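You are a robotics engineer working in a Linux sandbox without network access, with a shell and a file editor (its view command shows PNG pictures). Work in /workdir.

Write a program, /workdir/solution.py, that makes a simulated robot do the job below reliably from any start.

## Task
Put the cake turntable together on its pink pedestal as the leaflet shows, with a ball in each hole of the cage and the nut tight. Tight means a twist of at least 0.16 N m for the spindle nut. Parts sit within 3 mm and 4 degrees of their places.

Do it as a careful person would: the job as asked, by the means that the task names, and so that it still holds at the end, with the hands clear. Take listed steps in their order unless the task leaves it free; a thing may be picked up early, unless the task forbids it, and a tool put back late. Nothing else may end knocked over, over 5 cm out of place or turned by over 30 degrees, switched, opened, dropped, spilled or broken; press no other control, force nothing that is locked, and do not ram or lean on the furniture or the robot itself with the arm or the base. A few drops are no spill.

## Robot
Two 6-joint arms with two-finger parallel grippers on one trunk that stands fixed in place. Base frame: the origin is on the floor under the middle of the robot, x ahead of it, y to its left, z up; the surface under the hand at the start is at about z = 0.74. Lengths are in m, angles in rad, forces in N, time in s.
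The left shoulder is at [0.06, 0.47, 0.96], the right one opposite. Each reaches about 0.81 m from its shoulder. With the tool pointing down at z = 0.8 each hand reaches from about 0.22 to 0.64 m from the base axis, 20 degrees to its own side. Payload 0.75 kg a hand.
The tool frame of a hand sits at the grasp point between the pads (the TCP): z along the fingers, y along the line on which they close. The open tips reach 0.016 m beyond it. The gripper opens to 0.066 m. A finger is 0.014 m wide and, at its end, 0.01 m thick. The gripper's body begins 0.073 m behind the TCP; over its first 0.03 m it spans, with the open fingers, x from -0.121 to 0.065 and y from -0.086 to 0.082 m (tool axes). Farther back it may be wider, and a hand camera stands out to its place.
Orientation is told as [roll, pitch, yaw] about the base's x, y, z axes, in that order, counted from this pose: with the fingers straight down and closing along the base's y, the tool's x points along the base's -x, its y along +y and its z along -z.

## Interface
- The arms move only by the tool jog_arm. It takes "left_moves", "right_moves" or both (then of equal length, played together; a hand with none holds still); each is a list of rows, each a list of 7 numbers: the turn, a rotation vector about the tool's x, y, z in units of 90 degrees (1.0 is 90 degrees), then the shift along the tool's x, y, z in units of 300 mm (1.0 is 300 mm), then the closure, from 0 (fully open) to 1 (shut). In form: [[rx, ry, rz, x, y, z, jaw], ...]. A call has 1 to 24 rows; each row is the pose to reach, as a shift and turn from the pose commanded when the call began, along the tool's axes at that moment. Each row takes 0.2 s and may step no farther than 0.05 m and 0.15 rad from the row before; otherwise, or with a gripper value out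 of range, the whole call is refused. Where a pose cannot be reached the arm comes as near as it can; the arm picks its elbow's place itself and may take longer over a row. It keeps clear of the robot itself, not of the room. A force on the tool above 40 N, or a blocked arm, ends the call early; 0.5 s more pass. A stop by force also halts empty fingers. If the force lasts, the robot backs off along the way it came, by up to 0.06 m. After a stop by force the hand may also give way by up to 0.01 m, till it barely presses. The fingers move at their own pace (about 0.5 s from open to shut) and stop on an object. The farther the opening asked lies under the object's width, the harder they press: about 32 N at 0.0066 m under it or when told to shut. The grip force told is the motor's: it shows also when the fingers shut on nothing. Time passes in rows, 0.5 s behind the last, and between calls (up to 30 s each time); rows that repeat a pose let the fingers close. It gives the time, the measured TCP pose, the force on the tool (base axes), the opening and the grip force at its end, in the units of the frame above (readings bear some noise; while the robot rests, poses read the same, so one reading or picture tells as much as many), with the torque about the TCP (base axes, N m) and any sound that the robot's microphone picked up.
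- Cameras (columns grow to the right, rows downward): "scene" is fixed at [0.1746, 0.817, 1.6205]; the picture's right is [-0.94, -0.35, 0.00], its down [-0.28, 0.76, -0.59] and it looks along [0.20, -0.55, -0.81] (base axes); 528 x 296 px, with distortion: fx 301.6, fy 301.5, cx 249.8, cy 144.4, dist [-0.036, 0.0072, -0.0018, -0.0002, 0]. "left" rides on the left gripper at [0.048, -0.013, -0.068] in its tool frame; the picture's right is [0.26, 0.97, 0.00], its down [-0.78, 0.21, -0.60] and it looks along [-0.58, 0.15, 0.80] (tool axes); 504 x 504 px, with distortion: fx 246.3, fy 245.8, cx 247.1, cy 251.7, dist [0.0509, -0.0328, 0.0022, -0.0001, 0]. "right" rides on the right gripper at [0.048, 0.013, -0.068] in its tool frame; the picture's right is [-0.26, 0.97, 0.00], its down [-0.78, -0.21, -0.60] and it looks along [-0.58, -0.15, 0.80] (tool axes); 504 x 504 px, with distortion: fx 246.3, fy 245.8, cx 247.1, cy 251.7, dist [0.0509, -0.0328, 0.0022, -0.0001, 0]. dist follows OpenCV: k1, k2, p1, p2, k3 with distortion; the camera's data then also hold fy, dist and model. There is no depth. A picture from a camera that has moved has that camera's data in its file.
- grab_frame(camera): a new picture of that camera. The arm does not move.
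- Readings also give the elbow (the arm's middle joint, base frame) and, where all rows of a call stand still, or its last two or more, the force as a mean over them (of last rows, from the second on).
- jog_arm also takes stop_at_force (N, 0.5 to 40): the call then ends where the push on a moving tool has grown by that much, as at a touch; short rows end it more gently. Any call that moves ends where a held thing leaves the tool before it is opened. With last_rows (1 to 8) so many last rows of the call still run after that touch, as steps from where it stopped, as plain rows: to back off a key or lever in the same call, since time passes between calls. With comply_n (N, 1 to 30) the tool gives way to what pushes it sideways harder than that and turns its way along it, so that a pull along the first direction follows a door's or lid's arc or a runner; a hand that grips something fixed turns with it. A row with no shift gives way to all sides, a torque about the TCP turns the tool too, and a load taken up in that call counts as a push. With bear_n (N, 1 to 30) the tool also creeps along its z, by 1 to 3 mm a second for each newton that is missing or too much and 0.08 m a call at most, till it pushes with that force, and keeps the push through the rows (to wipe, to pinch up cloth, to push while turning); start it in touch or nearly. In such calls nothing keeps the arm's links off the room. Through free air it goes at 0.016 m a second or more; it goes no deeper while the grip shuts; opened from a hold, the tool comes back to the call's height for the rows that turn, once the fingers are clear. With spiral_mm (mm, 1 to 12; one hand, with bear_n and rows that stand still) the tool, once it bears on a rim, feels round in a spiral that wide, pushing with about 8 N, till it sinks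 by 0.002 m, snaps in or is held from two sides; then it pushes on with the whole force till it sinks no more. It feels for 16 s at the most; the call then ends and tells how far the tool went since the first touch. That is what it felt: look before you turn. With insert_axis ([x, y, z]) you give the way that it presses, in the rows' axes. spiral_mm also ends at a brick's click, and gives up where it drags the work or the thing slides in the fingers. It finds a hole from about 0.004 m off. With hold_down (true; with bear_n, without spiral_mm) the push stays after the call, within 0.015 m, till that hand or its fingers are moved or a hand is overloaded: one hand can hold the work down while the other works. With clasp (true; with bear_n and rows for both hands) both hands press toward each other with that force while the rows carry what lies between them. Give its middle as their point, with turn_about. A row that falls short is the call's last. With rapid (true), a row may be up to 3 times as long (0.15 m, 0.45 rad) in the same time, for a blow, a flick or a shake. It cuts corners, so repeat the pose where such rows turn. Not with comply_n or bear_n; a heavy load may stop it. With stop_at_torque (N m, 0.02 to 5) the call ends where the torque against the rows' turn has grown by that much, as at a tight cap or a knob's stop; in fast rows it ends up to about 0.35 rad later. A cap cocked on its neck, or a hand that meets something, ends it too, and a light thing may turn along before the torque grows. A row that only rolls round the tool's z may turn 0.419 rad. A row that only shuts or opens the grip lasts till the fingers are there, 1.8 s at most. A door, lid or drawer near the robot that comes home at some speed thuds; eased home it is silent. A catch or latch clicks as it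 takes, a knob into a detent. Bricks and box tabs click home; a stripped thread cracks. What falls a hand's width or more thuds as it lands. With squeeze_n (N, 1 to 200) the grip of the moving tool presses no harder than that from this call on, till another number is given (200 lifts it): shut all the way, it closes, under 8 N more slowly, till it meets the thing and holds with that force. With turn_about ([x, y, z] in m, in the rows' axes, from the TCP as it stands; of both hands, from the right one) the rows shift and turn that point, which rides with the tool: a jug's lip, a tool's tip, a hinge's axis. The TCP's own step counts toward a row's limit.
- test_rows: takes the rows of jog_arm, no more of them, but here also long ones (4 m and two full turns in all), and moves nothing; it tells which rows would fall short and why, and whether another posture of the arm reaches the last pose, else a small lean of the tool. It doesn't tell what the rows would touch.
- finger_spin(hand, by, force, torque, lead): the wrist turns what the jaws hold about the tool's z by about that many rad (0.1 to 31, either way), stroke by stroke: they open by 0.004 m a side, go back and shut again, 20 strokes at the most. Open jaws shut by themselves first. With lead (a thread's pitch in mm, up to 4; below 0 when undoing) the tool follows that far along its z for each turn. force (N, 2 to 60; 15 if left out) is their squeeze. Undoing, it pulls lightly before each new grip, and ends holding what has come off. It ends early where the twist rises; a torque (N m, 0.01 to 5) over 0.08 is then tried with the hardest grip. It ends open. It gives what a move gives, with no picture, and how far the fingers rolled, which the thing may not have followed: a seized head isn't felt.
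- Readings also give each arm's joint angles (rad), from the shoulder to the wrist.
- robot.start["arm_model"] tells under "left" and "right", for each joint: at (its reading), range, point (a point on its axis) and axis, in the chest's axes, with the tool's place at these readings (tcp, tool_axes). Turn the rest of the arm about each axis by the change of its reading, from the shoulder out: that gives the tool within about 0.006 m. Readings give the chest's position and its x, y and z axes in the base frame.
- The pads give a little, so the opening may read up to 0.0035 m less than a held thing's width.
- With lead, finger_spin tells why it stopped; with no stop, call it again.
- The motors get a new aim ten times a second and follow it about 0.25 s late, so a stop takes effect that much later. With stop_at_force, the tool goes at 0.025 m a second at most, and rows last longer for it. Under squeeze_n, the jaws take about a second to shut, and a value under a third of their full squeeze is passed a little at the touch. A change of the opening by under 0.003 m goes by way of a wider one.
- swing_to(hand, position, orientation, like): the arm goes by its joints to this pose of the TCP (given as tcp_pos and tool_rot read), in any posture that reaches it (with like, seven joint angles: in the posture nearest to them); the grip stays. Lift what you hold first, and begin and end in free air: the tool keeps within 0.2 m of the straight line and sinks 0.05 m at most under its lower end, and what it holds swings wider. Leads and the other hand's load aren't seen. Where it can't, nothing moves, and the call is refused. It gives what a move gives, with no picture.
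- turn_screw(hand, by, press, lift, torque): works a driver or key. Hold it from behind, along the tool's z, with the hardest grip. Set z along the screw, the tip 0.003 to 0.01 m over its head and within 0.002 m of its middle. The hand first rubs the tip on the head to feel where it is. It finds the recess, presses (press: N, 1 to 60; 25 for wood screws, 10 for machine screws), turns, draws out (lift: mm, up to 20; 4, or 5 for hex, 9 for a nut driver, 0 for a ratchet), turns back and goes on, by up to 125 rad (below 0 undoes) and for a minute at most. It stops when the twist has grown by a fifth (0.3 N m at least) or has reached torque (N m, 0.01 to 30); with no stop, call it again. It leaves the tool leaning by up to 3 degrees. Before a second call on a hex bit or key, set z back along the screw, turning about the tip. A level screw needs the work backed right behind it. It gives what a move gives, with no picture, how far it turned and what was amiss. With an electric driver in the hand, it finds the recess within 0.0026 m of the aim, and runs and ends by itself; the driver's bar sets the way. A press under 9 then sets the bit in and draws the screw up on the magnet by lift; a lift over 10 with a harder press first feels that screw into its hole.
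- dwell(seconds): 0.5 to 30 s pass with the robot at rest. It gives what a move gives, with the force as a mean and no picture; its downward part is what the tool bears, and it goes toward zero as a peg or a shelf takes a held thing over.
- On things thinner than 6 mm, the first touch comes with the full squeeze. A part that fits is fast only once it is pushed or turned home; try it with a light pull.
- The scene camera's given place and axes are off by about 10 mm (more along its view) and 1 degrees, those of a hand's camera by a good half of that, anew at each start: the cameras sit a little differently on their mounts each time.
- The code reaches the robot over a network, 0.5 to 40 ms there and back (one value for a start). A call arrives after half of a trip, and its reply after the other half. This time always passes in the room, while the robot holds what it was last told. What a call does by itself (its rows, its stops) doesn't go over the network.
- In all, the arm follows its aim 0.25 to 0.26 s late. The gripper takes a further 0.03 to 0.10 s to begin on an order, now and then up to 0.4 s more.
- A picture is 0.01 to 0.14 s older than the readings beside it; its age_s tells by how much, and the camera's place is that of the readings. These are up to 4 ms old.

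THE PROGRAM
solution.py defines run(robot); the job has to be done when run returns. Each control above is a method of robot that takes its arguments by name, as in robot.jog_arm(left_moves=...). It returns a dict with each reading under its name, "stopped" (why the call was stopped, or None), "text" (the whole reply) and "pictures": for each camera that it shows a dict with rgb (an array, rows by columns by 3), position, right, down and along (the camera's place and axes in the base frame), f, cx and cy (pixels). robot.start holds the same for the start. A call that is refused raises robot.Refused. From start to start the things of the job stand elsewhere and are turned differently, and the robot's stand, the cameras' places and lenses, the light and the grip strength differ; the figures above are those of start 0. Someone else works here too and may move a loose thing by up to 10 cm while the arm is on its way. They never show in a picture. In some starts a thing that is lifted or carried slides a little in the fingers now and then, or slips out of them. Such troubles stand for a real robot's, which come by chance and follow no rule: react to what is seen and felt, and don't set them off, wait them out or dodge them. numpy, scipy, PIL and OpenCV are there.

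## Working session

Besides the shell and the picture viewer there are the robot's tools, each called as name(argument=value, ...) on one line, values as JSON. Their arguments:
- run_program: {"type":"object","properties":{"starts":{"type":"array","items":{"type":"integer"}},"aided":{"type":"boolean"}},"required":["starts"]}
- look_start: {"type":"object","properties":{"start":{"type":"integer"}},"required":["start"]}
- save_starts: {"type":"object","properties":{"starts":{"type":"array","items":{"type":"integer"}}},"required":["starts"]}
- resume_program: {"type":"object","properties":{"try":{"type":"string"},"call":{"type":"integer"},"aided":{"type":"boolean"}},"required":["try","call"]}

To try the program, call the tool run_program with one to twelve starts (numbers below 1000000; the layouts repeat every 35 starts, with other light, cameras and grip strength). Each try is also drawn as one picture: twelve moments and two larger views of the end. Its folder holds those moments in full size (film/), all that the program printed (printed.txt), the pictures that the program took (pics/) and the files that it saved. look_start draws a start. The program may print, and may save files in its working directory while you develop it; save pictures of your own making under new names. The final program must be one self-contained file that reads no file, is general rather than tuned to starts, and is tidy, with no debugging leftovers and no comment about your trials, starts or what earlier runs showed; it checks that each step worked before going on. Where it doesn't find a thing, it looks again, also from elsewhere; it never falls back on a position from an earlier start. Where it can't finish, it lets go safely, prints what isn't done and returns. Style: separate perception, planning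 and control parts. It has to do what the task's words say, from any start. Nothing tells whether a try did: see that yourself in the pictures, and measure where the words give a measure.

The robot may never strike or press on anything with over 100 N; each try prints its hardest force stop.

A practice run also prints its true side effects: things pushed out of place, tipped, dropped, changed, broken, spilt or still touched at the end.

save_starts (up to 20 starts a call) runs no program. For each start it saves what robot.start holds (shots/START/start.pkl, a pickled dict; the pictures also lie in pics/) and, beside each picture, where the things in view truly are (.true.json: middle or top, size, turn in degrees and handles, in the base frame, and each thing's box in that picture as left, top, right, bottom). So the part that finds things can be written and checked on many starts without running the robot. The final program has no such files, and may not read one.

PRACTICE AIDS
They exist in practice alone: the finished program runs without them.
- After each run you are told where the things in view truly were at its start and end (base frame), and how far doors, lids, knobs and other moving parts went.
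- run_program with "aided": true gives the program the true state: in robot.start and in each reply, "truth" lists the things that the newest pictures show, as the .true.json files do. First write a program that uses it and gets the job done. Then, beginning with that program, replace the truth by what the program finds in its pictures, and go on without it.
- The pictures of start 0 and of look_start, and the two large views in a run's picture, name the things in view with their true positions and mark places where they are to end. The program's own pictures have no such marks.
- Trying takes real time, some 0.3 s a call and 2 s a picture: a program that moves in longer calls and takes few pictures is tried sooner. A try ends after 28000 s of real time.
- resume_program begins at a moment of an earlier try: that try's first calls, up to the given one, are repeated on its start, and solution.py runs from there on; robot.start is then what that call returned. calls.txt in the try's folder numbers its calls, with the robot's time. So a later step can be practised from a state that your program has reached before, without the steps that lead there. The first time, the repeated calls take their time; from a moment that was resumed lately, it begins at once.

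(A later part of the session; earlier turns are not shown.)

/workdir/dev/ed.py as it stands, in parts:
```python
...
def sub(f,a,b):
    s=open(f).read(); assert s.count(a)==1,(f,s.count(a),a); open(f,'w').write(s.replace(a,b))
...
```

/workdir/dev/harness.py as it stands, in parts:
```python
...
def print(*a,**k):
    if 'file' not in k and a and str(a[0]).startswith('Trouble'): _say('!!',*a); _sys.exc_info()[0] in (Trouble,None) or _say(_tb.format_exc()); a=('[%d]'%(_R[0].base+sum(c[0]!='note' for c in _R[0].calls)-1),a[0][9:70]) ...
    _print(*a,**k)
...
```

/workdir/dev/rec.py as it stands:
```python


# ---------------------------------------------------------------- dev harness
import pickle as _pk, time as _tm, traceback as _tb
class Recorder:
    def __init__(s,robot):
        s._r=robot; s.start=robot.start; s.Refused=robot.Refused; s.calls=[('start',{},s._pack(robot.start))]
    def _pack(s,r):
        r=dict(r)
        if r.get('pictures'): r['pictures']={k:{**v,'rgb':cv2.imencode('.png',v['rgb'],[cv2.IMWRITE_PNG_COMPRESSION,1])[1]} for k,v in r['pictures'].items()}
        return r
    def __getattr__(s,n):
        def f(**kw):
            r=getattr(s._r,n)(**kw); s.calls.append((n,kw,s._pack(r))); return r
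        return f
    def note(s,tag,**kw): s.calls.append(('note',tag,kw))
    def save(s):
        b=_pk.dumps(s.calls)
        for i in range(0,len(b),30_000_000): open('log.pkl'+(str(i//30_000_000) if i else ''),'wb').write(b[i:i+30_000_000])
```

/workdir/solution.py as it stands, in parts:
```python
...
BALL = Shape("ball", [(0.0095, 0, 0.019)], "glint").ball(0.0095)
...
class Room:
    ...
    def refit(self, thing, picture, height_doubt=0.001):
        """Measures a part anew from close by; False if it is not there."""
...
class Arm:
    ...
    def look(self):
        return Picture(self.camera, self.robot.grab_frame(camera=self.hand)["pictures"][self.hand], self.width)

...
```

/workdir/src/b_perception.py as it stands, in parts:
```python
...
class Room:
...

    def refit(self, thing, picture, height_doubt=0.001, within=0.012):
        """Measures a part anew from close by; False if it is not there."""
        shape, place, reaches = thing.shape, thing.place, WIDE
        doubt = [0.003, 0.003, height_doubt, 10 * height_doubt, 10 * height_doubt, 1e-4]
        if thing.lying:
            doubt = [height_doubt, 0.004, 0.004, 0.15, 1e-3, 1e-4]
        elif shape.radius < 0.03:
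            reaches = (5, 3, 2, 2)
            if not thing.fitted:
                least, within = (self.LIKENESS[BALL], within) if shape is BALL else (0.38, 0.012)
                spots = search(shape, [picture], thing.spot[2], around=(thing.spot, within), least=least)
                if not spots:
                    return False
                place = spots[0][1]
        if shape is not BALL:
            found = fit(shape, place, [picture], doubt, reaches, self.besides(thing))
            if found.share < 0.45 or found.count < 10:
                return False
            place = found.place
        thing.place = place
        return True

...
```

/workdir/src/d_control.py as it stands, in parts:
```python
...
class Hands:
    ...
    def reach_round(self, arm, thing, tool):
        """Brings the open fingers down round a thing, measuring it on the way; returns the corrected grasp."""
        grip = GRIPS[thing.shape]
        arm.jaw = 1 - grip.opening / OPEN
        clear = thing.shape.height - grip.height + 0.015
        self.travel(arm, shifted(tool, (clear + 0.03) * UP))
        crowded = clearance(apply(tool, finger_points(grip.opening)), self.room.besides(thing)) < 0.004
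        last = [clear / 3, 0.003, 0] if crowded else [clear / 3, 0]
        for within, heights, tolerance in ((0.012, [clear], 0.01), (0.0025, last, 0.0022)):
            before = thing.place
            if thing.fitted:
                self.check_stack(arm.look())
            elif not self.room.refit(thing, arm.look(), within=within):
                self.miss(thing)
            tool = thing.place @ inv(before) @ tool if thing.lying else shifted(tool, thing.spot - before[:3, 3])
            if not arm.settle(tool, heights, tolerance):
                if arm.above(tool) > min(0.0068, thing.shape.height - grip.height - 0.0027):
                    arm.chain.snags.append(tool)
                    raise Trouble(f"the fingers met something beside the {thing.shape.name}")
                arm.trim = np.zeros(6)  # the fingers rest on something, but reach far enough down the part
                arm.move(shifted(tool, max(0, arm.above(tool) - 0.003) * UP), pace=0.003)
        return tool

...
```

```bash
cd /workdir; cat src/e_job.py; cat dev/mk.sh; cat dev/ed.py; rm -f /tmp/bpairs.pkl; df -h /workdir | tail -1
```

```text
# ======================================================================================================
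# The job
# ======================================================================================================

class Job:
    """The leaflet's steps. Each one checks its result, and can be begun again after a trouble."""

    ATTEMPTS = 8
    CLOSE_LOOKS = {"left": ((PEDESTAL, (-1.2, 0, 1.3)), (CAGE, (0,)), (PLATTER, (0.8,))),
                   "right": ((CAGE, (1.2, 0, -1.3)), (DISC, (0.5,)), (PEDESTAL, (0,)))}

    def __init__(self, robot):
        self.room = Room()
        self.hands = Hands(robot, self.room)

    def steps(self):
        return [("finding the parts", self.survey), ("getting at the pedestal", self.hands.bring_stack_nearer),
                ("the bush", self.fit_bush), ("the cage", self.fit_cage),
                *[(f"ball {number}", self.add_ball) for number in range(1, len(POCKETS) + 1)],
                ("a ball in each hole", self.complete_cage), ("the disc", self.fit_disc),
                ("starting the nut", self.start_nut), ("tightening the nut", self.tighten_nut),
                ("the platter", self.fit_platter)]

    def persist(self, step):
        """Tries a step till it has worked; False if it never does."""
        for attempt in range(self.ATTEMPTS):
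            try:
                if attempt:
                    self.hands.recover(regrasp=attempt > 1)
                step()
                return True
            except Exception as trouble:  # whatever goes wrong, the hands must still end empty and clear
                print(f"Trouble: {trouble}.")
        return False

    def survey(self):
        """Looks the table over, and calibrates both arms on the large parts that they see."""
        hands, room, pictures = self.hands, self.room, []
        for arm in hands.arms:
            arm.anchor()
        for arm in hands.arms:
            swept = hands.sweep(arm)
            arm.camera.balance([picture.raw for picture in swept])
            calibrate_mount(arm.camera, swept)
            room.note_landmarks(swept)
            pictures += swept
            for shape, turns in self.CLOSE_LOOKS[arm.hand]:
                spot = room.sighted(shape)
                close = [] if spot is None else hands.look_round(spot, turns, arm)
                room.note_landmarks(close)
                pictures += close
        if room.sighted(PEDESTAL) is None:
            raise Trouble("the pedestal cannot be found")
        room.furnish([arm.camera for arm in hands.arms], pictures)

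    def inspect_seat(self, thing, height, picture, tolerance):
        """Whether a part sits on its seat, and where else it shows; in doubt it is looked at from other sides."""
        room, elsewhere = self.room, None
        for view in itertools.chain([picture], self.hands.views_round(room.on_axis(height), (0, -1.2, 1.2))):
            if thing.shape is not PLATTER:
                self.hands.check_stack(view)
            seat = thing.place = pose(room.on_axis(height))
            found = room.refit(thing, view, 0.005)
            seen, thing.place = thing.place, seat
            off = (seen - seat)[:3, 3]
            if found and max(norm(off[:2]), off[2]) < tolerance and seen[2, 2] > np.cos(0.08):
                return True, None
            elsewhere = seen if found else elsewhere
        return False, elsewhere

    def confirm(self, shape, height, picture, tolerance=0.004):
        """Checks that a part sits on its seat; if not, it counts as loose again."""
        thing = self.room.built_in(shape)
        seated, elsewhere = self.inspect_seat(thing, height, picture, tolerance)
        if not seated:
            if elsewhere is None:
                self.hands.miss(thing)
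            thing.place, thing.fitted = elsewhere, False
            raise Trouble(f"the {shape.name} is not on its seat")

    def fit_part(self, shape, rest, entry):
        if not self.room.built_in(shape):
            arm = self.hands.fetch(shape, self.room.on_axis(rest))
            self.hands.thread_on(rest, entry)
            self.hands.leave(self.room.on_axis(rest), True)
            self.confirm(shape, rest, arm.look())

    def fit_bush(self):
        self.fit_part(BUSH, RACE, THREAD_TOP)

    def fit_cage(self):
        self.fit_part(CAGE, RACE, SHOULDER)

    def fit_disc(self):
        self.fit_part(DISC, DISC_SEAT, SHOULDER)

    def count_balls(self):
        arm = self.hands.nearest_arm(self.room.on_axis(0))
        picture = self.hands.view(arm, viewpoint(arm.chain, self.room.on_axis(RACE), distance=0.15))
        if not self.room.inspect_cage(picture, margin=0.0):
            self.hands.check_stack(picture)
            raise Trouble("the cage's holes do not show")
        return sum(self.room.filled)

    def add_ball(self):
        hands, room = self.hands, self.room
        if not any(room.filled) and not hands.load:
            self.count_balls()
        if not all(room.filled):
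            index = room.filled.index(False)
            arm = hands.fetch(BALL, room.pocket(index) + MOUTH * UP)
            hands.drop_in(index)
            room.inspect_cage(arm.look())
            if not room.filled[index]:
                hands.last_seen[BALL] = room.pocket(index)
                raise Trouble("the ball did not stay in its hole")

    def complete_cage(self):
        if self.hands.load or self.count_balls() < len(POCKETS):
            self.add_ball()
            if self.count_balls() < len(POCKETS):
                raise Trouble("a hole of the cage is still empty")

    def start_nut(self):
        hands, room, arm = self.hands, self.room, self.hands.left
        if not room.built_in(NUT):
            hands.fetch(NUT, room.on_axis(NUT_START), [arm], [0.0])
            hands.thread_on(NUT_START, THREAD_TOP, nut_attitude(arm.chain, room.on_axis(NUT_START), STROKE))
            hands.catch_thread()
            self.confirm(NUT, NUT_START - PITCH, arm.look())

    def tighten_nut(self):
        self.start_nut()
        nut = self.room.built_in(NUT)
        if not self.hands.screw_down(nut):  # the thread takes the nut one way up only
            self.hands.lift_off(nut)
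            self.hands.turn_over(nut)
            raise Trouble("the nut was upside down")
        nut.place = pose(self.room.on_axis(NUT_SEAT))
        if not self.inspect_seat(nut, NUT_SEAT, self.hands.left.look(), 0.003)[0]:
            raise Trouble("the nut is not down on the bush")

    def fit_platter(self):
        hands, room, arm = self.hands, self.room, self.hands.left
        if not room.built_in(PLATTER):
            if not hands.load:
                platter, _, *pinch = hands.plan_pinch()
                hands.take_platter(platter, *pinch)
            hands.lay_platter()
        picture = hands.view(arm, viewpoint(arm.chain, room.on_axis(PLATTER_SEAT + PLATTER.height)))
        self.confirm(PLATTER, PLATTER_SEAT, picture, 0.009)

    def withdraw(self):
        self.hands.recover(regrasp=True)
        for arm in self.hands.arms:
            self.hands.park(arm)


def run(robot):
    job = Job(robot)
    steps = job.steps()
    while steps and job.persist(steps[0][1]):
        steps.pop(0)
    job.persist(job.withdraw)
    print("Not done: " + ", ".join(name for name, _ in steps) + "." if steps else "The turntable is together.")
#!/bin/bash
# dev/mk.sh [LAST] [RUN CK] [extra file]
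cd /workdir; R=None; [ -n "$2" ] && [ "$2" != "-" ] && R="('$2',$3)"
(cat src/*.py dev/rec.py; echo "RESUME=$R; LAST=${1:-99}"; cat dev/harness.py; [ -n "$4" ] && cat $4) > solution.py
cd /tmp && python3 -c "import sys; sys.path.insert(0,'/workdir'); import solution"; date +%T
G,P,C,D,J=['/workdir/src/'+x for x in ('a_geometry.py','b_perception.py','c_planning.py','d_control.py','e_job.py')]
def sub(f,a,b):
    s=open(f).read(); assert s.count(a)==1,(f,s.count(a),a); open(f,'w').write(s.replace(a,b))
def block(f,start,end,new):
    s=open(f).read(); a=s.index(start); b=s.index(end,a+1) if end else len(s); open(f,'w').write(s[:a]+new+s[b:])
/dev/vda        252G  9.5G   72G  12% /
```

```bash
cd /workdir; export OMP_NUM_THREADS=1 OPENBLAS_NUM_THREADS=1
cat > /tmp/e1.py <<'EOF'
from ed import *
sub(P,'''    def refit(self, thing, picture, height_doubt=0.001, within=0.012):
        """Measures a part anew from close by; False if it is not there."""
''','''    def refit(self, thing, picture, height_doubt=0.001, ball_range=0.012):
        """Measures a part anew from close by; False if it is not there.

        No fit of its outline confirms a ball, so it must look very like one and lie within the range."""
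''')
sub(P,'''least, within = (self.LIKENESS[BALL], within) if shape is BALL else (0.38, 0.012)''','''least, within = (self.LIKENESS[BALL], ball_range) if shape is BALL else (0.38, 0.012)''')
sub(D,'''        for within, heights, tolerance in ((0.012''','''        for ball_range, heights, tolerance in ((0.012''')
sub(D,'''arm.look(), within=within)''','''arm.look(), ball_range=ball_range)''')
EOF
PYTHONPATH=dev:$PYTHONPATH python3 /tmp/e1.py; grep -n "within" dev/rec.py dev/harness.py; cat src/*.py > solution.py; cd /tmp && python3 -c "import sys; sys.path.insert(0,'/workdir'); import solution; print('ok')"; awk 'length>120' /workdir/solution.py | wc -l; cp /workdir/solution.py /workdir/old/final_047.py
```

```text
ok
0
```

run_program(starts=[282,283,284,285,286,287,288,289,290,291,292,293])

```text
start 282: the program ran to its end; ended at 908 s after 611 calls; force stops 0; side effects: none; picture: runs/047_start282/film.png
truly, at the start (base frame, m): turntable pedestal middle [0.463, 0.338, 0.794], turned -103.0 degrees; brass bush middle [0.285, 0.387, 0.761], turned -7.0 degrees; ball cage middle [0.38, 0.06, 0.753], turned -90.0 degrees; steel ball middle [0.423, -0.177, 0.749], turned -124.0 degrees; steel ball middle [0.491, 0.185, 0.749], turned 6.0 degrees; steel ball middle [0.262, 0.062, 0.749], turned -57.0 degrees; steel ball middle [0.302, -0.178, 0.749], turned 4.0 degrees; steel ball middle [0.462, -0.198, 0.749], turned -99.0 degrees; steel ball middle [0.426, 0.201, 0.749], turned 5.0 degrees; bearing disc middle [0.54, 0.06, 0.754], turned -90.0 degrees; turntable platter middle [0.417, 0.724, 0.763], turned -107.0 degrees; spindle nut middle [0.318, 0.203, 0.746], turned 29.0 degrees; bearing tray middle [0.46, 0.005, 0.746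], turned -90.0 degrees
truly, at the end (base frame, m): turntable pedestal middle [0.466, 0.337, 0.794], turned -103.0 degrees; ball cage middle [0.466, 0.338, 0.804], turned -65.0 degrees; bearing disc middle [0.466, 0.337, 0.824], turned -49.0 degrees; turntable platter middle [0.466, 0.337, 0.839], turned -129.0 degrees; platter tray middle [0.455, 0.626, 0.772], turned -89.0 degrees
The turntable is together.

start 283: the program ran to its end; ended at 1023 s after 661 calls; force stops 0; side effects: none; picture: runs/047_start283/film.png
truly, at the start (base frame, m): turntable pedestal middle [0.498, 0.299, 0.794], turned 38.0 degrees; brass bush middle [0.347, 0.577, 0.765], turned 57.0 degrees; ball cage middle [0.43, 0.06, 0.753], turned -90.0 degrees; steel ball middle [0.37, -0.052, 0.753], turned 165.0 degrees; steel ball middle [0.315, -0.009, 0.749], turned 59.0 degrees; steel ball middle [0.49, -0.097, 0.753], turned 126.0 degrees; steel ball middle [0.414, -0.174, 0.749], turned -170.0 degrees; steel ball middle [0.312, 0.047, 0.749], turned -60.0 degrees; steel ball middle [0.601, -0.119, 0.753], turned 104.0 degrees; bearing disc middle [0.59, 0.06, 0.754], turned -90.0 degrees; turntable platter middle [0.54, 0.631, 0.789], turned -94.0 degrees; spindle nut middle [0.573, 0.454, 0.746], turned 148.0 degrees; bearing tray middle [0.51, 0.005, 0.746], turned -90.0 degrees
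truly, at the end (base frame, m): turntable platter middle [0.501, 0.298, 0.839], turned -136.0 degrees; platter tray middle [0.492, 0.635, 0.772], turned -94.0 degrees
The turntable is together.

start 284: the program ran to its end; ended at 1106 s after 702 calls; force stops 0; side effects: none; picture: runs/047_start284/film.png
truly, at the start (base frame, m): turntable pedestal middle [0.346, 0.298, 0.794], turned 158.0 degrees; brass bush middle [0.51, 0.305, 0.761], turned -46.0 degrees; ball cage middle [0.359, 0.006, 0.753], turned -16.0 degrees; steel ball middle [0.498, -0.233, 0.749], turned -92.0 degrees; steel ball middle [0.276, -0.125, 0.749], turned 179.0 degrees; steel ball middle [0.319, -0.142, 0.753], turned 78.0 degrees; steel ball middle [0.383, 0.154, 0.749], turned 108.0 degrees; steel ball middle [0.537, -0.235, 0.749], turned -90.0 degrees; steel ball middle [0.352, -0.248, 0.749], turned -50.0 degrees; bearing disc middle [0.538, -0.022, 0.754], turned -170.0 degrees; turntable platter middle [0.498, 0.573, 0.789], turned -90.0 degrees; spindle nut middle [0.599, 0.287, 0.746], turned 160.0 degrees; bearing tray middle [0.46, -0.045, 0.746], turned -90.0 degrees
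truly, at the end (base frame, m): turntable pedestal middle [0.418, 0.25, 0.794], turned 159.0 degrees; ball cage middle [0.419, 0.25, 0.804], turned 14.0 degrees; steel ball middle [0.406, 0.205, 0.804], turned -37.0 degrees; bearing disc middle [0.418, 0.251, 0.824], turned -102.0 degrees; turntable platter middle [0.418, 0.25, 0.839], turned -129.0 degrees; platter tray middle [0.452, 0.573, 0.772], turned -90.0 degrees
Trouble: the pedestal is not where it was.
The turntable is together.

start 285: the program ran to its end; ended at 1043 s after 670 calls; force stops 0; side effects: none; picture: runs/047_start285/film.png
truly, at the start (base frame, m): turntable pedestal middle [0.514, 0.181, 0.794], turned -129.0 degrees; brass bush middle [0.344, 0.315, 0.761], turned 25.0 degrees; ball cage middle [0.38, -0.09, 0.753], turned -90.0 degrees; steel ball middle [0.436, -0.217, 0.753], turned 74.0 degrees; steel ball middle [0.339, 0.094, 0.749], turned -161.0 degrees; steel ball middle [0.28, -0.104, 0.749], turned 68.0 degrees; steel ball middle [0.295, 0.101, 0.749], turned -84.0 degrees; steel ball middle [0.386, -0.34, 0.749], turned 25.0 degrees; steel ball middle [0.278, -0.238, 0.749], turned -76.0 degrees; bearing disc middle [0.54, -0.09, 0.754], turned -90.0 degrees; turntable platter middle [0.505, 0.465, 0.789], turned -90.0 degrees; spindle nut middle [0.354, 0.54, 0.75], turned 124.0 degrees; bearing tray middle [0.46, -0.145, 0.746], turned -90.0 degrees; platter tray middle [0.46, 0.465, 0.772], turned -90.0 degrees; turntable leaflet middle [0.75, 0.213, 0.873], turned -90.0 degrees
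truly, at the end (base frame, m): turntable pedestal middle [0.515, 0.181, 0.794], turned -129.0 degrees; turntable platter middle [0.516, 0.18, 0.839], turned -113.0 degrees; platter tray middle [0.455, 0.468, 0.772], turned -90.0 degrees; bearing tray middle [0.46, -0.145, 0.746], turned -90.0 degrees
The turntable is together.

start 286: the program ran to its end; ended at 1047 s after 645 calls; force stops 0; side effects: none; picture: runs/047_start286/film.png
truly, at the start (base frame, m): turntable pedestal middle [0.472, 0.157, 0.794], turned -6.0 degrees; brass bush middle [0.34, 0.356, 0.765], turned -68.0 degrees; ball cage middle [0.426, -0.128, 0.753], turned 83.0 degrees; steel ball middle [0.391, -0.32, 0.753], turned 97.0 degrees; steel ball middle [0.594, 0.124, 0.749], turned -146.0 degrees; steel ball middle [0.306, -0.014, 0.749], turned 119.0 degrees; steel ball middle [0.429, 0.031, 0.749], turned -41.0 degrees; bearing disc middle [0.59, -0.14, 0.754], turned -90.0 degrees; turntable platter middle [0.536, 0.428, 0.789], turned -88.0 degrees; spindle nut middle [0.388, 0.39, 0.75], turned 161.0 degrees; bearing tray middle [0.51, -0.195, 0.746], turned -90.0 degrees
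truly, at the end (base frame, m): turntable pedestal middle [0.473, 0.156, 0.794], turned -6.0 degrees; turntable platter middle [0.474, 0.155, 0.839], turned -106.0 degrees; platter tray middle [0.49, 0.427, 0.772], turned -88.0 degrees; bearing tray middle [0.51, -0.195, 0.746], turned -90.0 degrees
The turntable is together.

start 287: the program ran to its end; ended at 1278 s after 792 calls; force stops 0; side effects: none; picture: runs/047_start287/film.png
truly, at the start (base frame, m): turntable pedestal middle [0.446, 0.099, 0.794], turned 173.0 degrees; brass bush middle [0.593, 0.148, 0.761], turned -79.0 degrees; ball cage middle [0.43, -0.14, 0.753], turned -90.0 degrees; steel ball middle [0.513, -0.285, 0.753], turned 42.0 degrees; steel ball middle [0.374, -0.381, 0.749], turned -136.0 degrees; steel ball middle [0.304, -0.173, 0.749], turned -154.0 degrees; steel ball middle [0.316, -0.073, 0.749], turned 37.0 degrees; steel ball middle [0.619, 0.084, 0.749], turned 36.0 degrees; steel ball middle [0.586, 0.0, 0.749], turned -83.0 degrees; bearing disc middle [0.59, -0.14, 0.754], turned -90.0 degrees; turntable platter middle [0.41, 0.506, 0.763], turned 164.0 degrees; spindle nut middle [0.314, 0.39, 0.746], turned 47.0 degrees; bearing tray middle [0.51, -0.195, 0.746], turned -90.0 degrees
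truly, at the end (base frame, m): turntable pedestal middle [0.434, 0.109, 0.794], turned 173.0 degrees; turntable platter middle [0.435, 0.107, 0.839], turned 164.0 degrees; platter tray middle [0.505, 0.421, 0.772], turned -92.0 degrees; bearing tray middle [0.51, -0.195, 0.746], turned -90.0 degrees
The turntable is together.

start 288: the program ran to its end; ended at 1161 s after 709 calls; force stops 0; side effects: none; picture: runs/047_start288/film.png
truly, at the start (base frame, m): turntable pedestal middle [0.367, 0.169, 0.794], turned 81.0 degrees; brass bush middle [0.551, 0.24, 0.761], turned 107.0 degrees; ball cage middle [0.315, -0.087, 0.753], turned 149.0 degrees; steel ball middle [0.431, -0.326, 0.749], turned 45.0 degrees; steel ball middle [0.29, -0.216, 0.753], turned 45.0 degrees; steel ball middle [0.559, 0.097, 0.749], turned 5.0 degrees; steel ball middle [0.46, -0.2, 0.753], turned -50.0 degrees; steel ball middle [0.367, -0.215, 0.753], turned -145.0 degrees; steel ball middle [0.541, -0.265, 0.753], turned -144.0 degrees; bearing disc middle [0.49, -0.09, 0.754], turned -90.0 degrees; turntable platter middle [0.455, 0.465, 0.789], turned -90.0 degrees; spindle nut middle [0.277, 0.532, 0.75], turned 145.0 degrees; bearing tray middle [0.41, -0.145, 0.746], turned -90.0 degrees
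truly, at the end (base frame, m): turntable platter middle [0.367, 0.167, 0.839], turned -120.0 degrees; platter tray middle [0.408, 0.467, 0.772], turned -90.0 degrees; bearing tray middle [0.41, -0.145, 0.746], turned -90.0 degrees
Trouble: the right arm stopped short (stopped in row 6 (right hand): the held thing left the tool; the commanded pose is now the measured one).
Trouble: the disc is not where it was.
The turntable is together.

start 289: the program ran to its end; ended at 1044 s after 655 calls; force stops 0; side effects: none; picture: runs/047_start289/film.png
truly, at the start (base frame, m): turntable pedestal middle [0.469, 0.273, 0.794], turned 86.0 degrees; brass bush middle [0.421, 0.397, 0.761], turned -81.0 degrees; ball cage middle [0.43, 0.01, 0.753], turned -90.0 degrees; steel ball middle [0.424, -0.121, 0.753], turned 117.0 degrees; steel ball middle [0.568, -0.239, 0.749], turned 165.0 degrees; steel ball middle [0.531, -0.239, 0.749], turned 0.0 degrees; steel ball middle [0.422, 0.127, 0.749], turned 9.0 degrees; steel ball middle [0.66, 0.159, 0.749], turned 54.0 degrees; steel ball middle [0.339, 0.146, 0.749], turned 101.0 degrees; bearing disc middle [0.59, 0.01, 0.754], turned -90.0 degrees; turntable platter middle [0.533, 0.572, 0.789], turned -90.0 degrees; spindle nut middle [0.377, 0.49, 0.75], turned -15.0 degrees; bearing tray middle [0.51, -0.045, 0.746], turned -90.0 degrees; platter tray middle [0.488, 0.572, 0.772], turned -90.0 degrees
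truly, at the end (base frame, m): turntable pedestal middle [0.47, 0.272, 0.794], turned 86.0 degrees; turntable platter middle [0.471, 0.271, 0.839], turned -129.0 degrees; platter tray middle [0.486, 0.572, 0.772], turned -89.0 degrees
Trouble: the left arm stopped short (stopped in row 1 (left hand): the held thing left the tool; the commanded pose is now the measured one).
The turntable is together.

start 290: the program ran to its end; ended at 1021 s after 635 calls; force stops 0; side effects: none; picture: runs/047_start290/film.png
truly, at the start (base frame, m): turntable pedestal middle [0.436, 0.123, 0.794], turned 173.0 degrees; brass bush middle [0.572, 0.195, 0.761], turned 22.0 degrees; ball cage middle [0.38, -0.09, 0.753], turned -90.0 degrees; steel ball middle [0.281, 0.091, 0.749], turned -176.0 degrees; steel ball middle [0.334, -0.339, 0.749], turned 127.0 degrees; steel ball middle [0.479, -0.256, 0.753], turned 66.0 degrees; steel ball middle [0.523, -0.193, 0.753], turned 150.0 degrees; steel ball middle [0.267, -0.035, 0.749], turned -153.0 degrees; steel ball middle [0.459, -0.342, 0.749], turned 40.0 degrees; bearing disc middle [0.54, -0.09, 0.754], turned -90.0 degrees; turntable platter middle [0.502, 0.466, 0.789], turned -89.0 degrees; spindle nut middle [0.363, 0.252, 0.746], turned -44.0 degrees; bearing tray middle [0.46, -0.145, 0.746], turned -90.0 degrees; platter tray middle [0.457, 0.465, 0.772], turned -89.0 degrees; turntable leaflet middle [0.744, 0.193, 0.873], turned -90.0 degrees
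truly, at the end (base frame, m): turntable platter middle [0.436, 0.122, 0.839], turned -128.0 degrees; platter tray middle [0.451, 0.468, 0.772], turned -89.0 degrees; bearing tray middle [0.46, -0.145, 0.746], turned -90.0 degrees
The turntable is together.

start 291: the program ran to its end; ended at 1072 s after 679 calls; force stops 0; side effects: none; picture: runs/047_start291/film.png
truly, at the start (base frame, m): turntable pedestal middle [0.432, 0.251, 0.794], turned 158.0 degrees; brass bush middle [0.474, 0.39, 0.761], turned -164.0 degrees; ball cage middle [0.38, 0.01, 0.753], turned -90.0 degrees; steel ball middle [0.328, -0.248, 0.749], turned 40.0 degrees; steel ball middle [0.264, 0.276, 0.749], turned 124.0 degrees; steel ball middle [0.514, -0.098, 0.753], turned -56.0 degrees; steel ball middle [0.546, -0.133, 0.753], turned -71.0 degrees; steel ball middle [0.611, -0.099, 0.753], turned -177.0 degrees; steel ball middle [0.475, 0.112, 0.749], turned 178.0 degrees; bearing disc middle [0.54, 0.01, 0.754], turned -90.0 degrees; turntable platter middle [0.491, 0.596, 0.789], turned -90.0 degrees; spindle nut middle [0.336, 0.412, 0.746], turned -147.0 degrees; bearing tray middle [0.46, -0.045, 0.746], turned -90.0 degrees
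truly, at the end (base frame, m): turntable pedestal middle [0.433, 0.251, 0.794], turned 158.0 degrees; ball cage middle [0.433, 0.25, 0.804], turned -71.0 degrees; bearing disc middle [0.434, 0.25, 0.824], turned -113.0 degrees; turntable platter middle [0.434, 0.249, 0.839], turned -122.0 degrees; platter tray middle [0.443, 0.596, 0.772], turned -90.0 degrees
Trouble: the right arm stopped short (stopped in row 1 (left hand): the held thing left the tool; the commanded pose is now the measured one).
The turntable is together.

start 292: the program ran to its end; ended at 1308 s after 796 calls; force stops 0; side effects: none; picture: runs/047_start292/film.png
truly, at the start (base frame, m): turntable pedestal middle [0.432, 0.143, 0.794], turned -25.0 degrees; brass bush middle [0.584, 0.255, 0.761], turned 16.0 degrees; ball cage middle [0.43, -0.09, 0.753], turned -90.0 degrees; steel ball middle [0.596, -0.354, 0.749], turned 112.0 degrees; steel ball middle [0.611, 0.055, 0.749], turned 125.0 degrees; steel ball middle [0.597, -0.265, 0.753], turned 21.0 degrees; steel ball middle [0.364, -0.323, 0.749], turned -153.0 degrees; steel ball middle [0.652, -0.24, 0.753], turned -134.0 degrees; steel ball middle [0.439, -0.181, 0.753], turned 81.0 degrees; bearing disc middle [0.59, -0.09, 0.754], turned -90.0 degrees; turntable platter middle [0.534, 0.513, 0.789], turned -91.0 degrees; spindle nut middle [0.391, 0.537, 0.75], turned 1.0 degrees; bearing tray middle [0.51, -0.145, 0.746], turned -90.0 degrees
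truly, at the end (base frame, m): turntable pedestal middle [0.433, 0.142, 0.794], turned -25.0 degrees; turntable platter middle [0.434, 0.142, 0.839], turned -137.0 degrees; platter tray middle [0.486, 0.515, 0.772], turned -90.0 degrees
The turntable is together.

start 293: the program ran to its end; ended at 1103 s after 685 calls; force stops 0; side effects: none; picture: runs/047_start293/film.png
truly, at the start (base frame, m): turntable pedestal middle [0.536, 0.226, 0.794], turned -168.0 degrees; brass bush middle [0.373, 0.612, 0.765], turned 139.0 degrees; ball cage middle [0.43, -0.04, 0.753], turned -90.0 degrees; steel ball middle [0.606, -0.22, 0.753], turned 30.0 degrees; steel ball middle [0.572, -0.182, 0.753], turned -78.0 degrees; steel ball middle [0.714, -0.239, 0.749], turned 74.0 degrees; steel ball middle [0.403, 0.059, 0.749], turned 0.0 degrees; steel ball middle [0.415, -0.274, 0.749], turned 48.0 degrees; steel ball middle [0.314, -0.095, 0.749], turned -114.0 degrees; bearing disc middle [0.593, -0.07, 0.754], turned -90.0 degrees; turntable platter middle [0.545, 0.547, 0.789], turned -88.0 degrees; spindle nut middle [0.333, 0.211, 0.746], turned -62.0 degrees; bearing tray middle [0.51, -0.095, 0.746], turned -90.0 degrees
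truly, at the end (base frame, m): turntable pedestal middle [0.537, 0.226, 0.794], turned -168.0 degrees; ball cage middle [0.537, 0.225, 0.804], turned -62.0 degrees; steel ball middle [0.512, 0.185, 0.804], turned 166.0 degrees; bearing disc middle [0.538, 0.225, 0.824], turned -61.0 degrees; turntable platter middle [0.538, 0.225, 0.839], turned -115.0 degrees; platter tray middle [0.496, 0.547, 0.772], turned -88.0 degrees
The turntable is together.
```

```bash
cd /workdir; export OMP_NUM_THREADS=1 OPENBLAS_NUM_THREADS=1; cat dev/verify.py; python3 dev/verify.py $(cd runs; ls -d 047_*)
```

```text
import sys,glob,os,cv2,numpy as np,json
# per try: last top view of the open cage, and last close view of the nut on the disc
def green(im):
    b,g,r=[im[...,i].astype(int) for i in range(3)]; return (g>1.35*r)&(g>1.15*b)&(g>35)
def brass(im):
    b,g,r=[im[...,i].astype(float) for i in range(3)]; return (b<.33*g)&(g>.62*r)&(r>50)
def crop(im,c,h,S):
    p=cv2.copyMakeBorder(im,h,h,h,h,0); return cv2.resize(p[int(c[1]):int(c[1])+2*h,int(c[0]):int(c[0])+2*h],(S,S),interpolation=cv2.INTER_CUBIC)
tiles=[]; S=250
for run in sys.argv[1:]:
    fs=sorted(glob.glob(f'runs/{run}/pics/*_[lr]*.png'),key=lambda f:int(os.path.basename(f).split('_')[0])); cage=nut=None
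    for f in fs:
        im=cv2.imread(f); j=json.load(open(f[:-3]+'json')); g=green(im); z=j['position'][2]
        if g.sum()>3500 and .985<z<1.04: cage=(f,im,np.median(np.argwhere(g),0)[::-1])
        m=brass(im); m[:150]=0; m[400:]=0; m[:,:170]=0; m[:,380:]=0
        if m.sum()>350 and .94<z<.985 and j['along'][2]<-.7: nut=(f,im,np.median(np.argwhere(m),0)[::-1])
    for t,h in ((cage,85),(nut,70)):
        im=crop(t[1],t[2],h,S) if t else np.zeros((S,S,3),np.uint8); im=np.uint8(255*(im/255.)**.75)
        cv2.putText(im,run[-3:]+' '+(os.path.basename(t[0])[:-4] if t else ''),(2,12),0,.45,(0,255,255),1); tiles.append(im)
tiles+=[0*tiles[0]]*(-len(tiles)%6)
cv2.imwrite('view/a.png',np.vstack([np.hstack(tiles[i:i+6]) for i in range(0,len(tiles),6)]))
```

View /workdir/view/a.png

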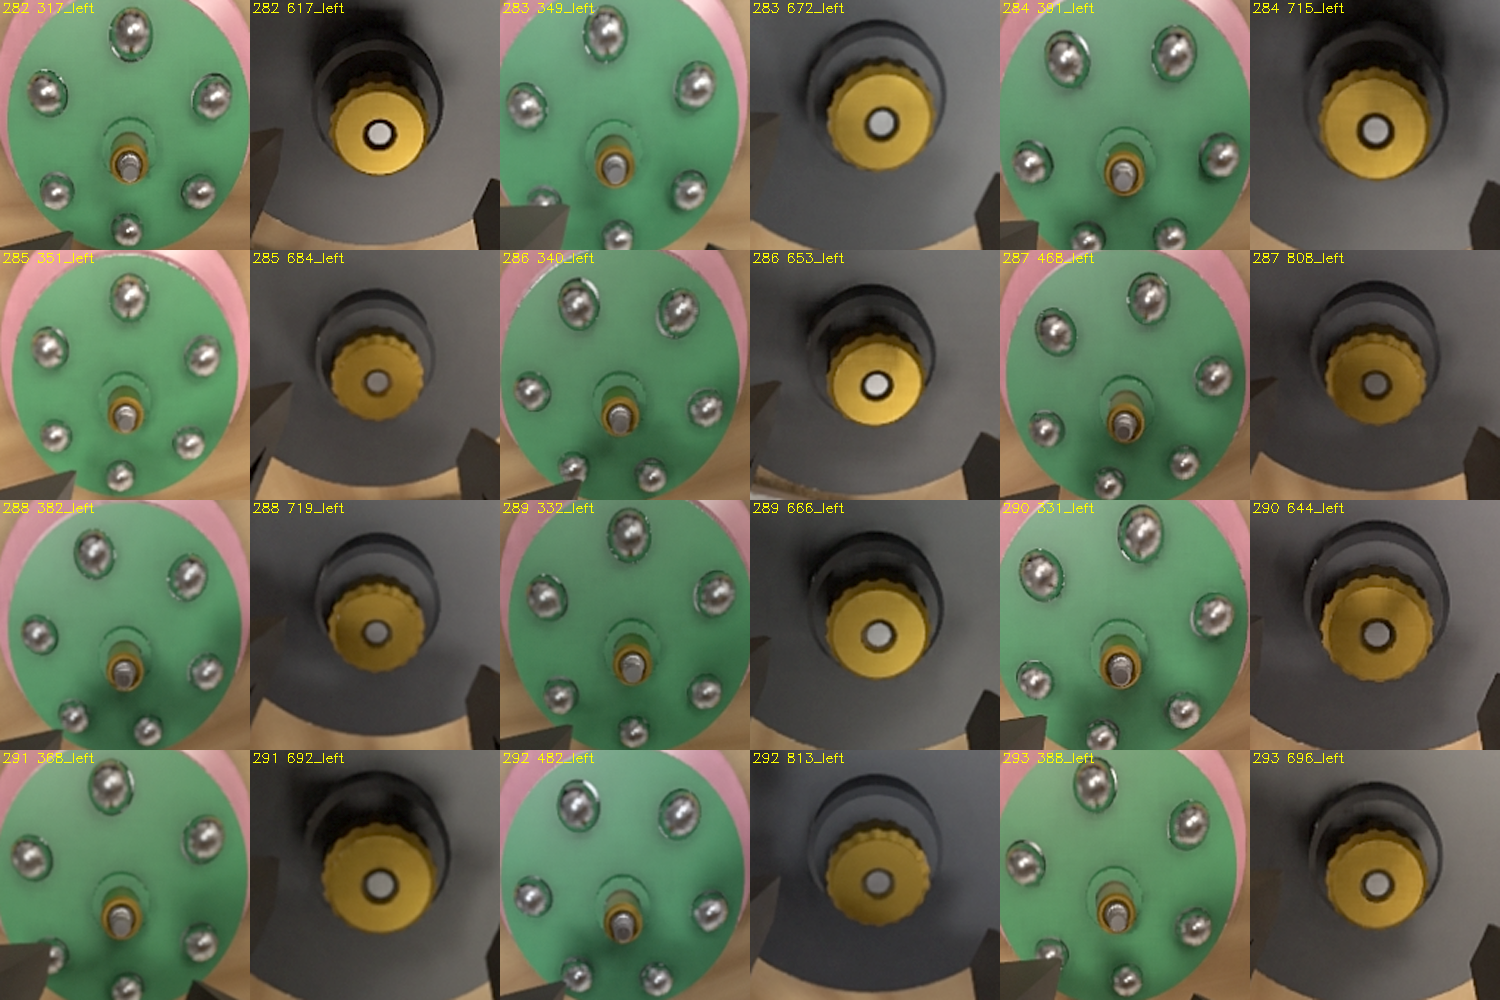

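View /workdir/runs/047_start284/film.png

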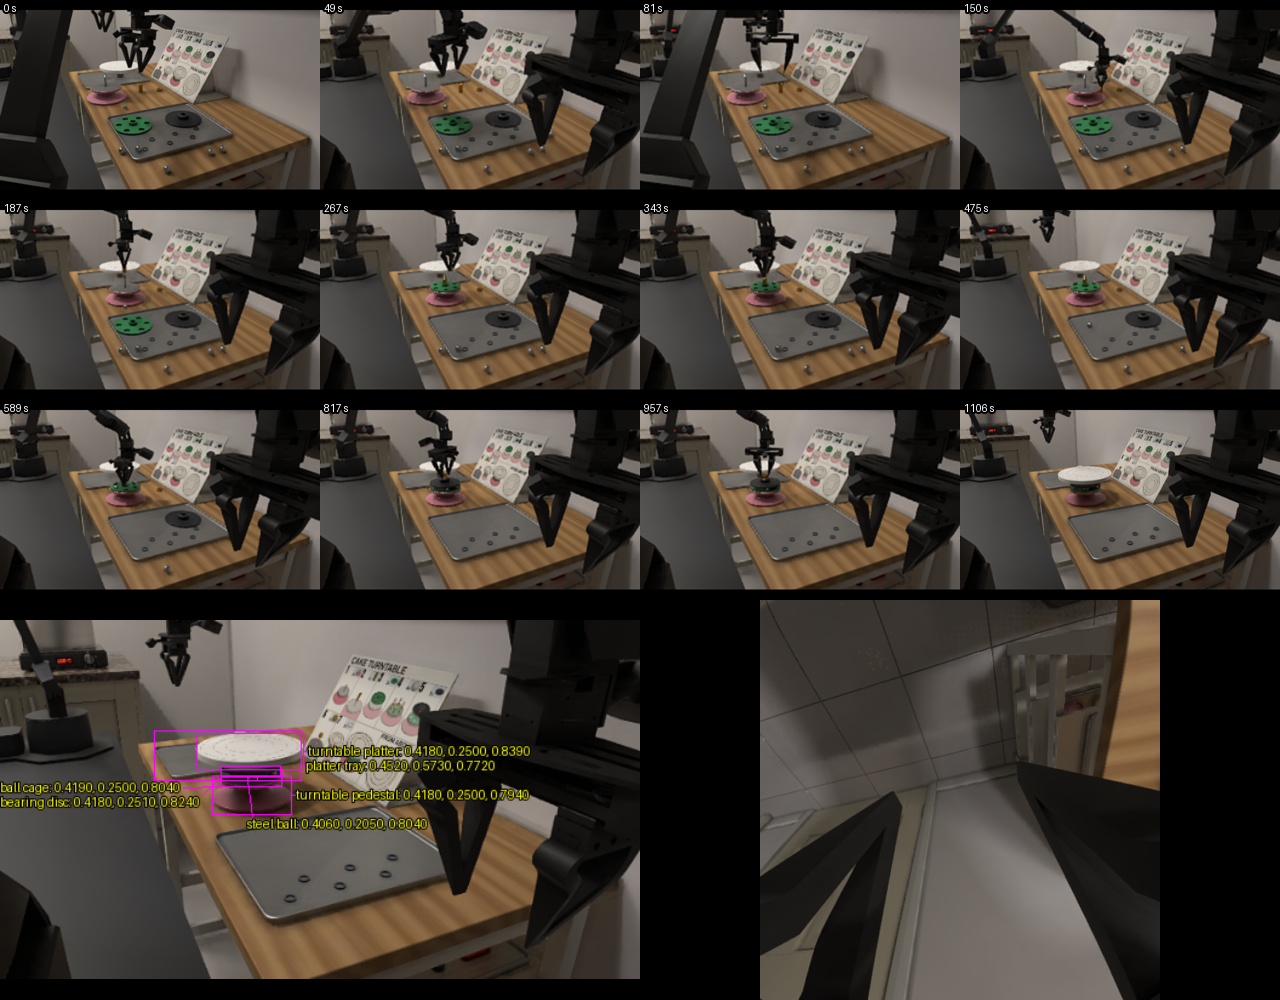

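```bash
cd /workdir; ls runs/047_start284; ls runs/047_start284/pics | head -90 | tr '\n' ' '; echo; sed -n 1,75p runs/047_start284/calls.txt | cut -c1-150; cat dev/film.py
```

```text
calls.txt
film
film.png
pics
printed.txt
solution.py
000_left.json 000_left.png 000_right.json 000_right.png 000_scene.json 000_scene.png 005_left.json 005_left.png 007_left.json 007_left.png 010_left.json 010_left.png 014_left.json 014_left.png 016_left.json 016_left.png 020_left.json 020_left.png 023_left.json 023_left.png 025_left.json 025_left.png 028_left.json 028_left.png 031_left.json 031_left.png 033_right.json 033_right.png 036_right.json 036_right.png 038_right.json 038_right.png 040_right.json 040_right.png 044_right.json 044_right.png 047_right.json 047_right.png 049_right.json 049_right.png 052_right.json 052_right.png 056_right.json 056_right.png 061_left.json 061_left.png 064_left.json 064_left.png 071_left.json 071_left.png 081_left.json 081_left.png 083_left.json 083_left.png 086_left.json 086_left.png 088_left.json 088_left.png 090_left.json 090_left.png 097_left.json 097_left.png 100_left.json 100_left.png 115_left.json 115_left.png 118_left.json 118_left.png 120_left.json 120_left.png 127_left.json 127_left.png 129_left.json 129_left.png 142_left.json 142_left.png 144_left.json 144_left.png 147_left.json 147_left.png 149_left.json 149_left.png 157_left.json 157_left.png 163_left.json 163_left.png 166_right.json 166_right.png 168_right.json 168_right.png 
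1 0.8 s swing_to
2 1.5 s swing_to
3 5.9 s jog_arm
4 5.9 s grab_frame
5 8.2 s jog_arm
6 8.3 s grab_frame
7 11.0 s jog_arm
8 11.1 s grab_frame
9 15.8 s jog_arm
10 18.1 s jog_arm
11 18.2 s grab_frame
12 20.7 s jog_arm
13 20.7 s grab_frame
14 32.2 s jog_arm
15 33.1 s jog_arm
16 33.1 s grab_frame
17 37.7 s jog_arm
18 37.7 s grab_frame
19 41.8 s jog_arm
20 41.9 s grab_frame
21 48.8 s jog_arm
22 48.8 s grab_frame
23 55.0 s jog_arm
24 55.0 s grab_frame
25 59.0 s jog_arm
26 59.0 s grab_frame
27 61.1 s jog_arm
28 61.1 s grab_frame
29 63.5 s jog_arm
30 63.5 s grab_frame
31 65.7 s jog_arm
32 65.7 s grab_frame
33 76.2 s jog_arm
34 77.0 s jog_arm
35 77.0 s grab_frame
36 81.3 s jog_arm
37 81.4 s grab_frame
38 85.9 s jog_arm
39 86.0 s grab_frame
40 93.1 s jog_arm
41 93.1 s grab_frame
42 97.4 s jog_arm
43 101.2 s jog_arm
44 101.2 s grab_frame
45 123.8 s jog_arm
46 125.3 s jog_arm
47 129.7 s jog_arm
48 129.8 s grab_frame
49 131.5 s jog_arm
50 131.6 s grab_frame
51 133.2 s jog_arm
52 134.9 s jog_arm
53 136.4 s jog_arm
54 138.1 s jog_arm
55 141.6 s jog_arm
56 141.6 s grab_frame
57 147.0 s jog_arm
58 147.7 s jog_arm
59 150.4 s jog_arm
60 152.0 s jog_arm
61 154.1 s jog_arm
62 159.5 s jog_arm
63 160.4 s jog_arm
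64 160.4 s grab_frame
65 164.4 s jog_arm
66 164.4 s grab_frame
67 168.4 s jog_arm
68 168.4 s grab_frame
69 174.0 s jog_arm
70 174.0 s grab_frame
71 175.8 s jog_arm
72 175.8 s grab_frame
73 177.4 s jog_arm
74 179.1 s jog_arm
75 180.7 s jog_arm
import sys,glob,os,cv2,numpy as np,json
run=sys.argv[1]; lo,hi=int(sys.argv[2]),int(sys.argv[3]); SZ=int(os.environ.get('SZ',250)); NC=int(os.environ.get('NC',6))
times={int(l.split()[0]):l.split()[1] for l in open(f'runs/{run}/calls.txt')}
fs=[f for f in sorted(glob.glob(f'runs/{run}/pics/*.png')) if lo<=int(os.path.basename(f).split('_')[0])<=hi][::int(os.environ.get('EV',1))]
ims=[]
for f in fs:
    im=cv2.resize(cv2.imread(f),(SZ,SZ),interpolation=cv2.INTER_AREA); n=os.path.basename(f)[:-4]
    cv2.putText(im,n+' '+times.get(int(n.split('_')[0])-1,''),(2,12),0,.42,(0,255,255),1); ims.append(im)
ims+=[0*ims[0]]*(-len(ims)%NC)
cv2.imwrite('view/a.png',np.vstack([np.hstack(ims[i:i+NC]) for i in range(0,len(ims),NC)])); print(len(fs))
```

```bash
cd /workdir; export OMP_NUM_THREADS=1; python3 dev/film.py 047_start284 40 100; ls runs/047_start284/film
```

```text
16
00_0s.png
01_49s.png
02_81s.png
03_150s.png
04_187s.png
05_267s.png
06_343s.png
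07_475s.png
08_589s.png
09_817s.png
10_957s.png
11_1106s.png
```

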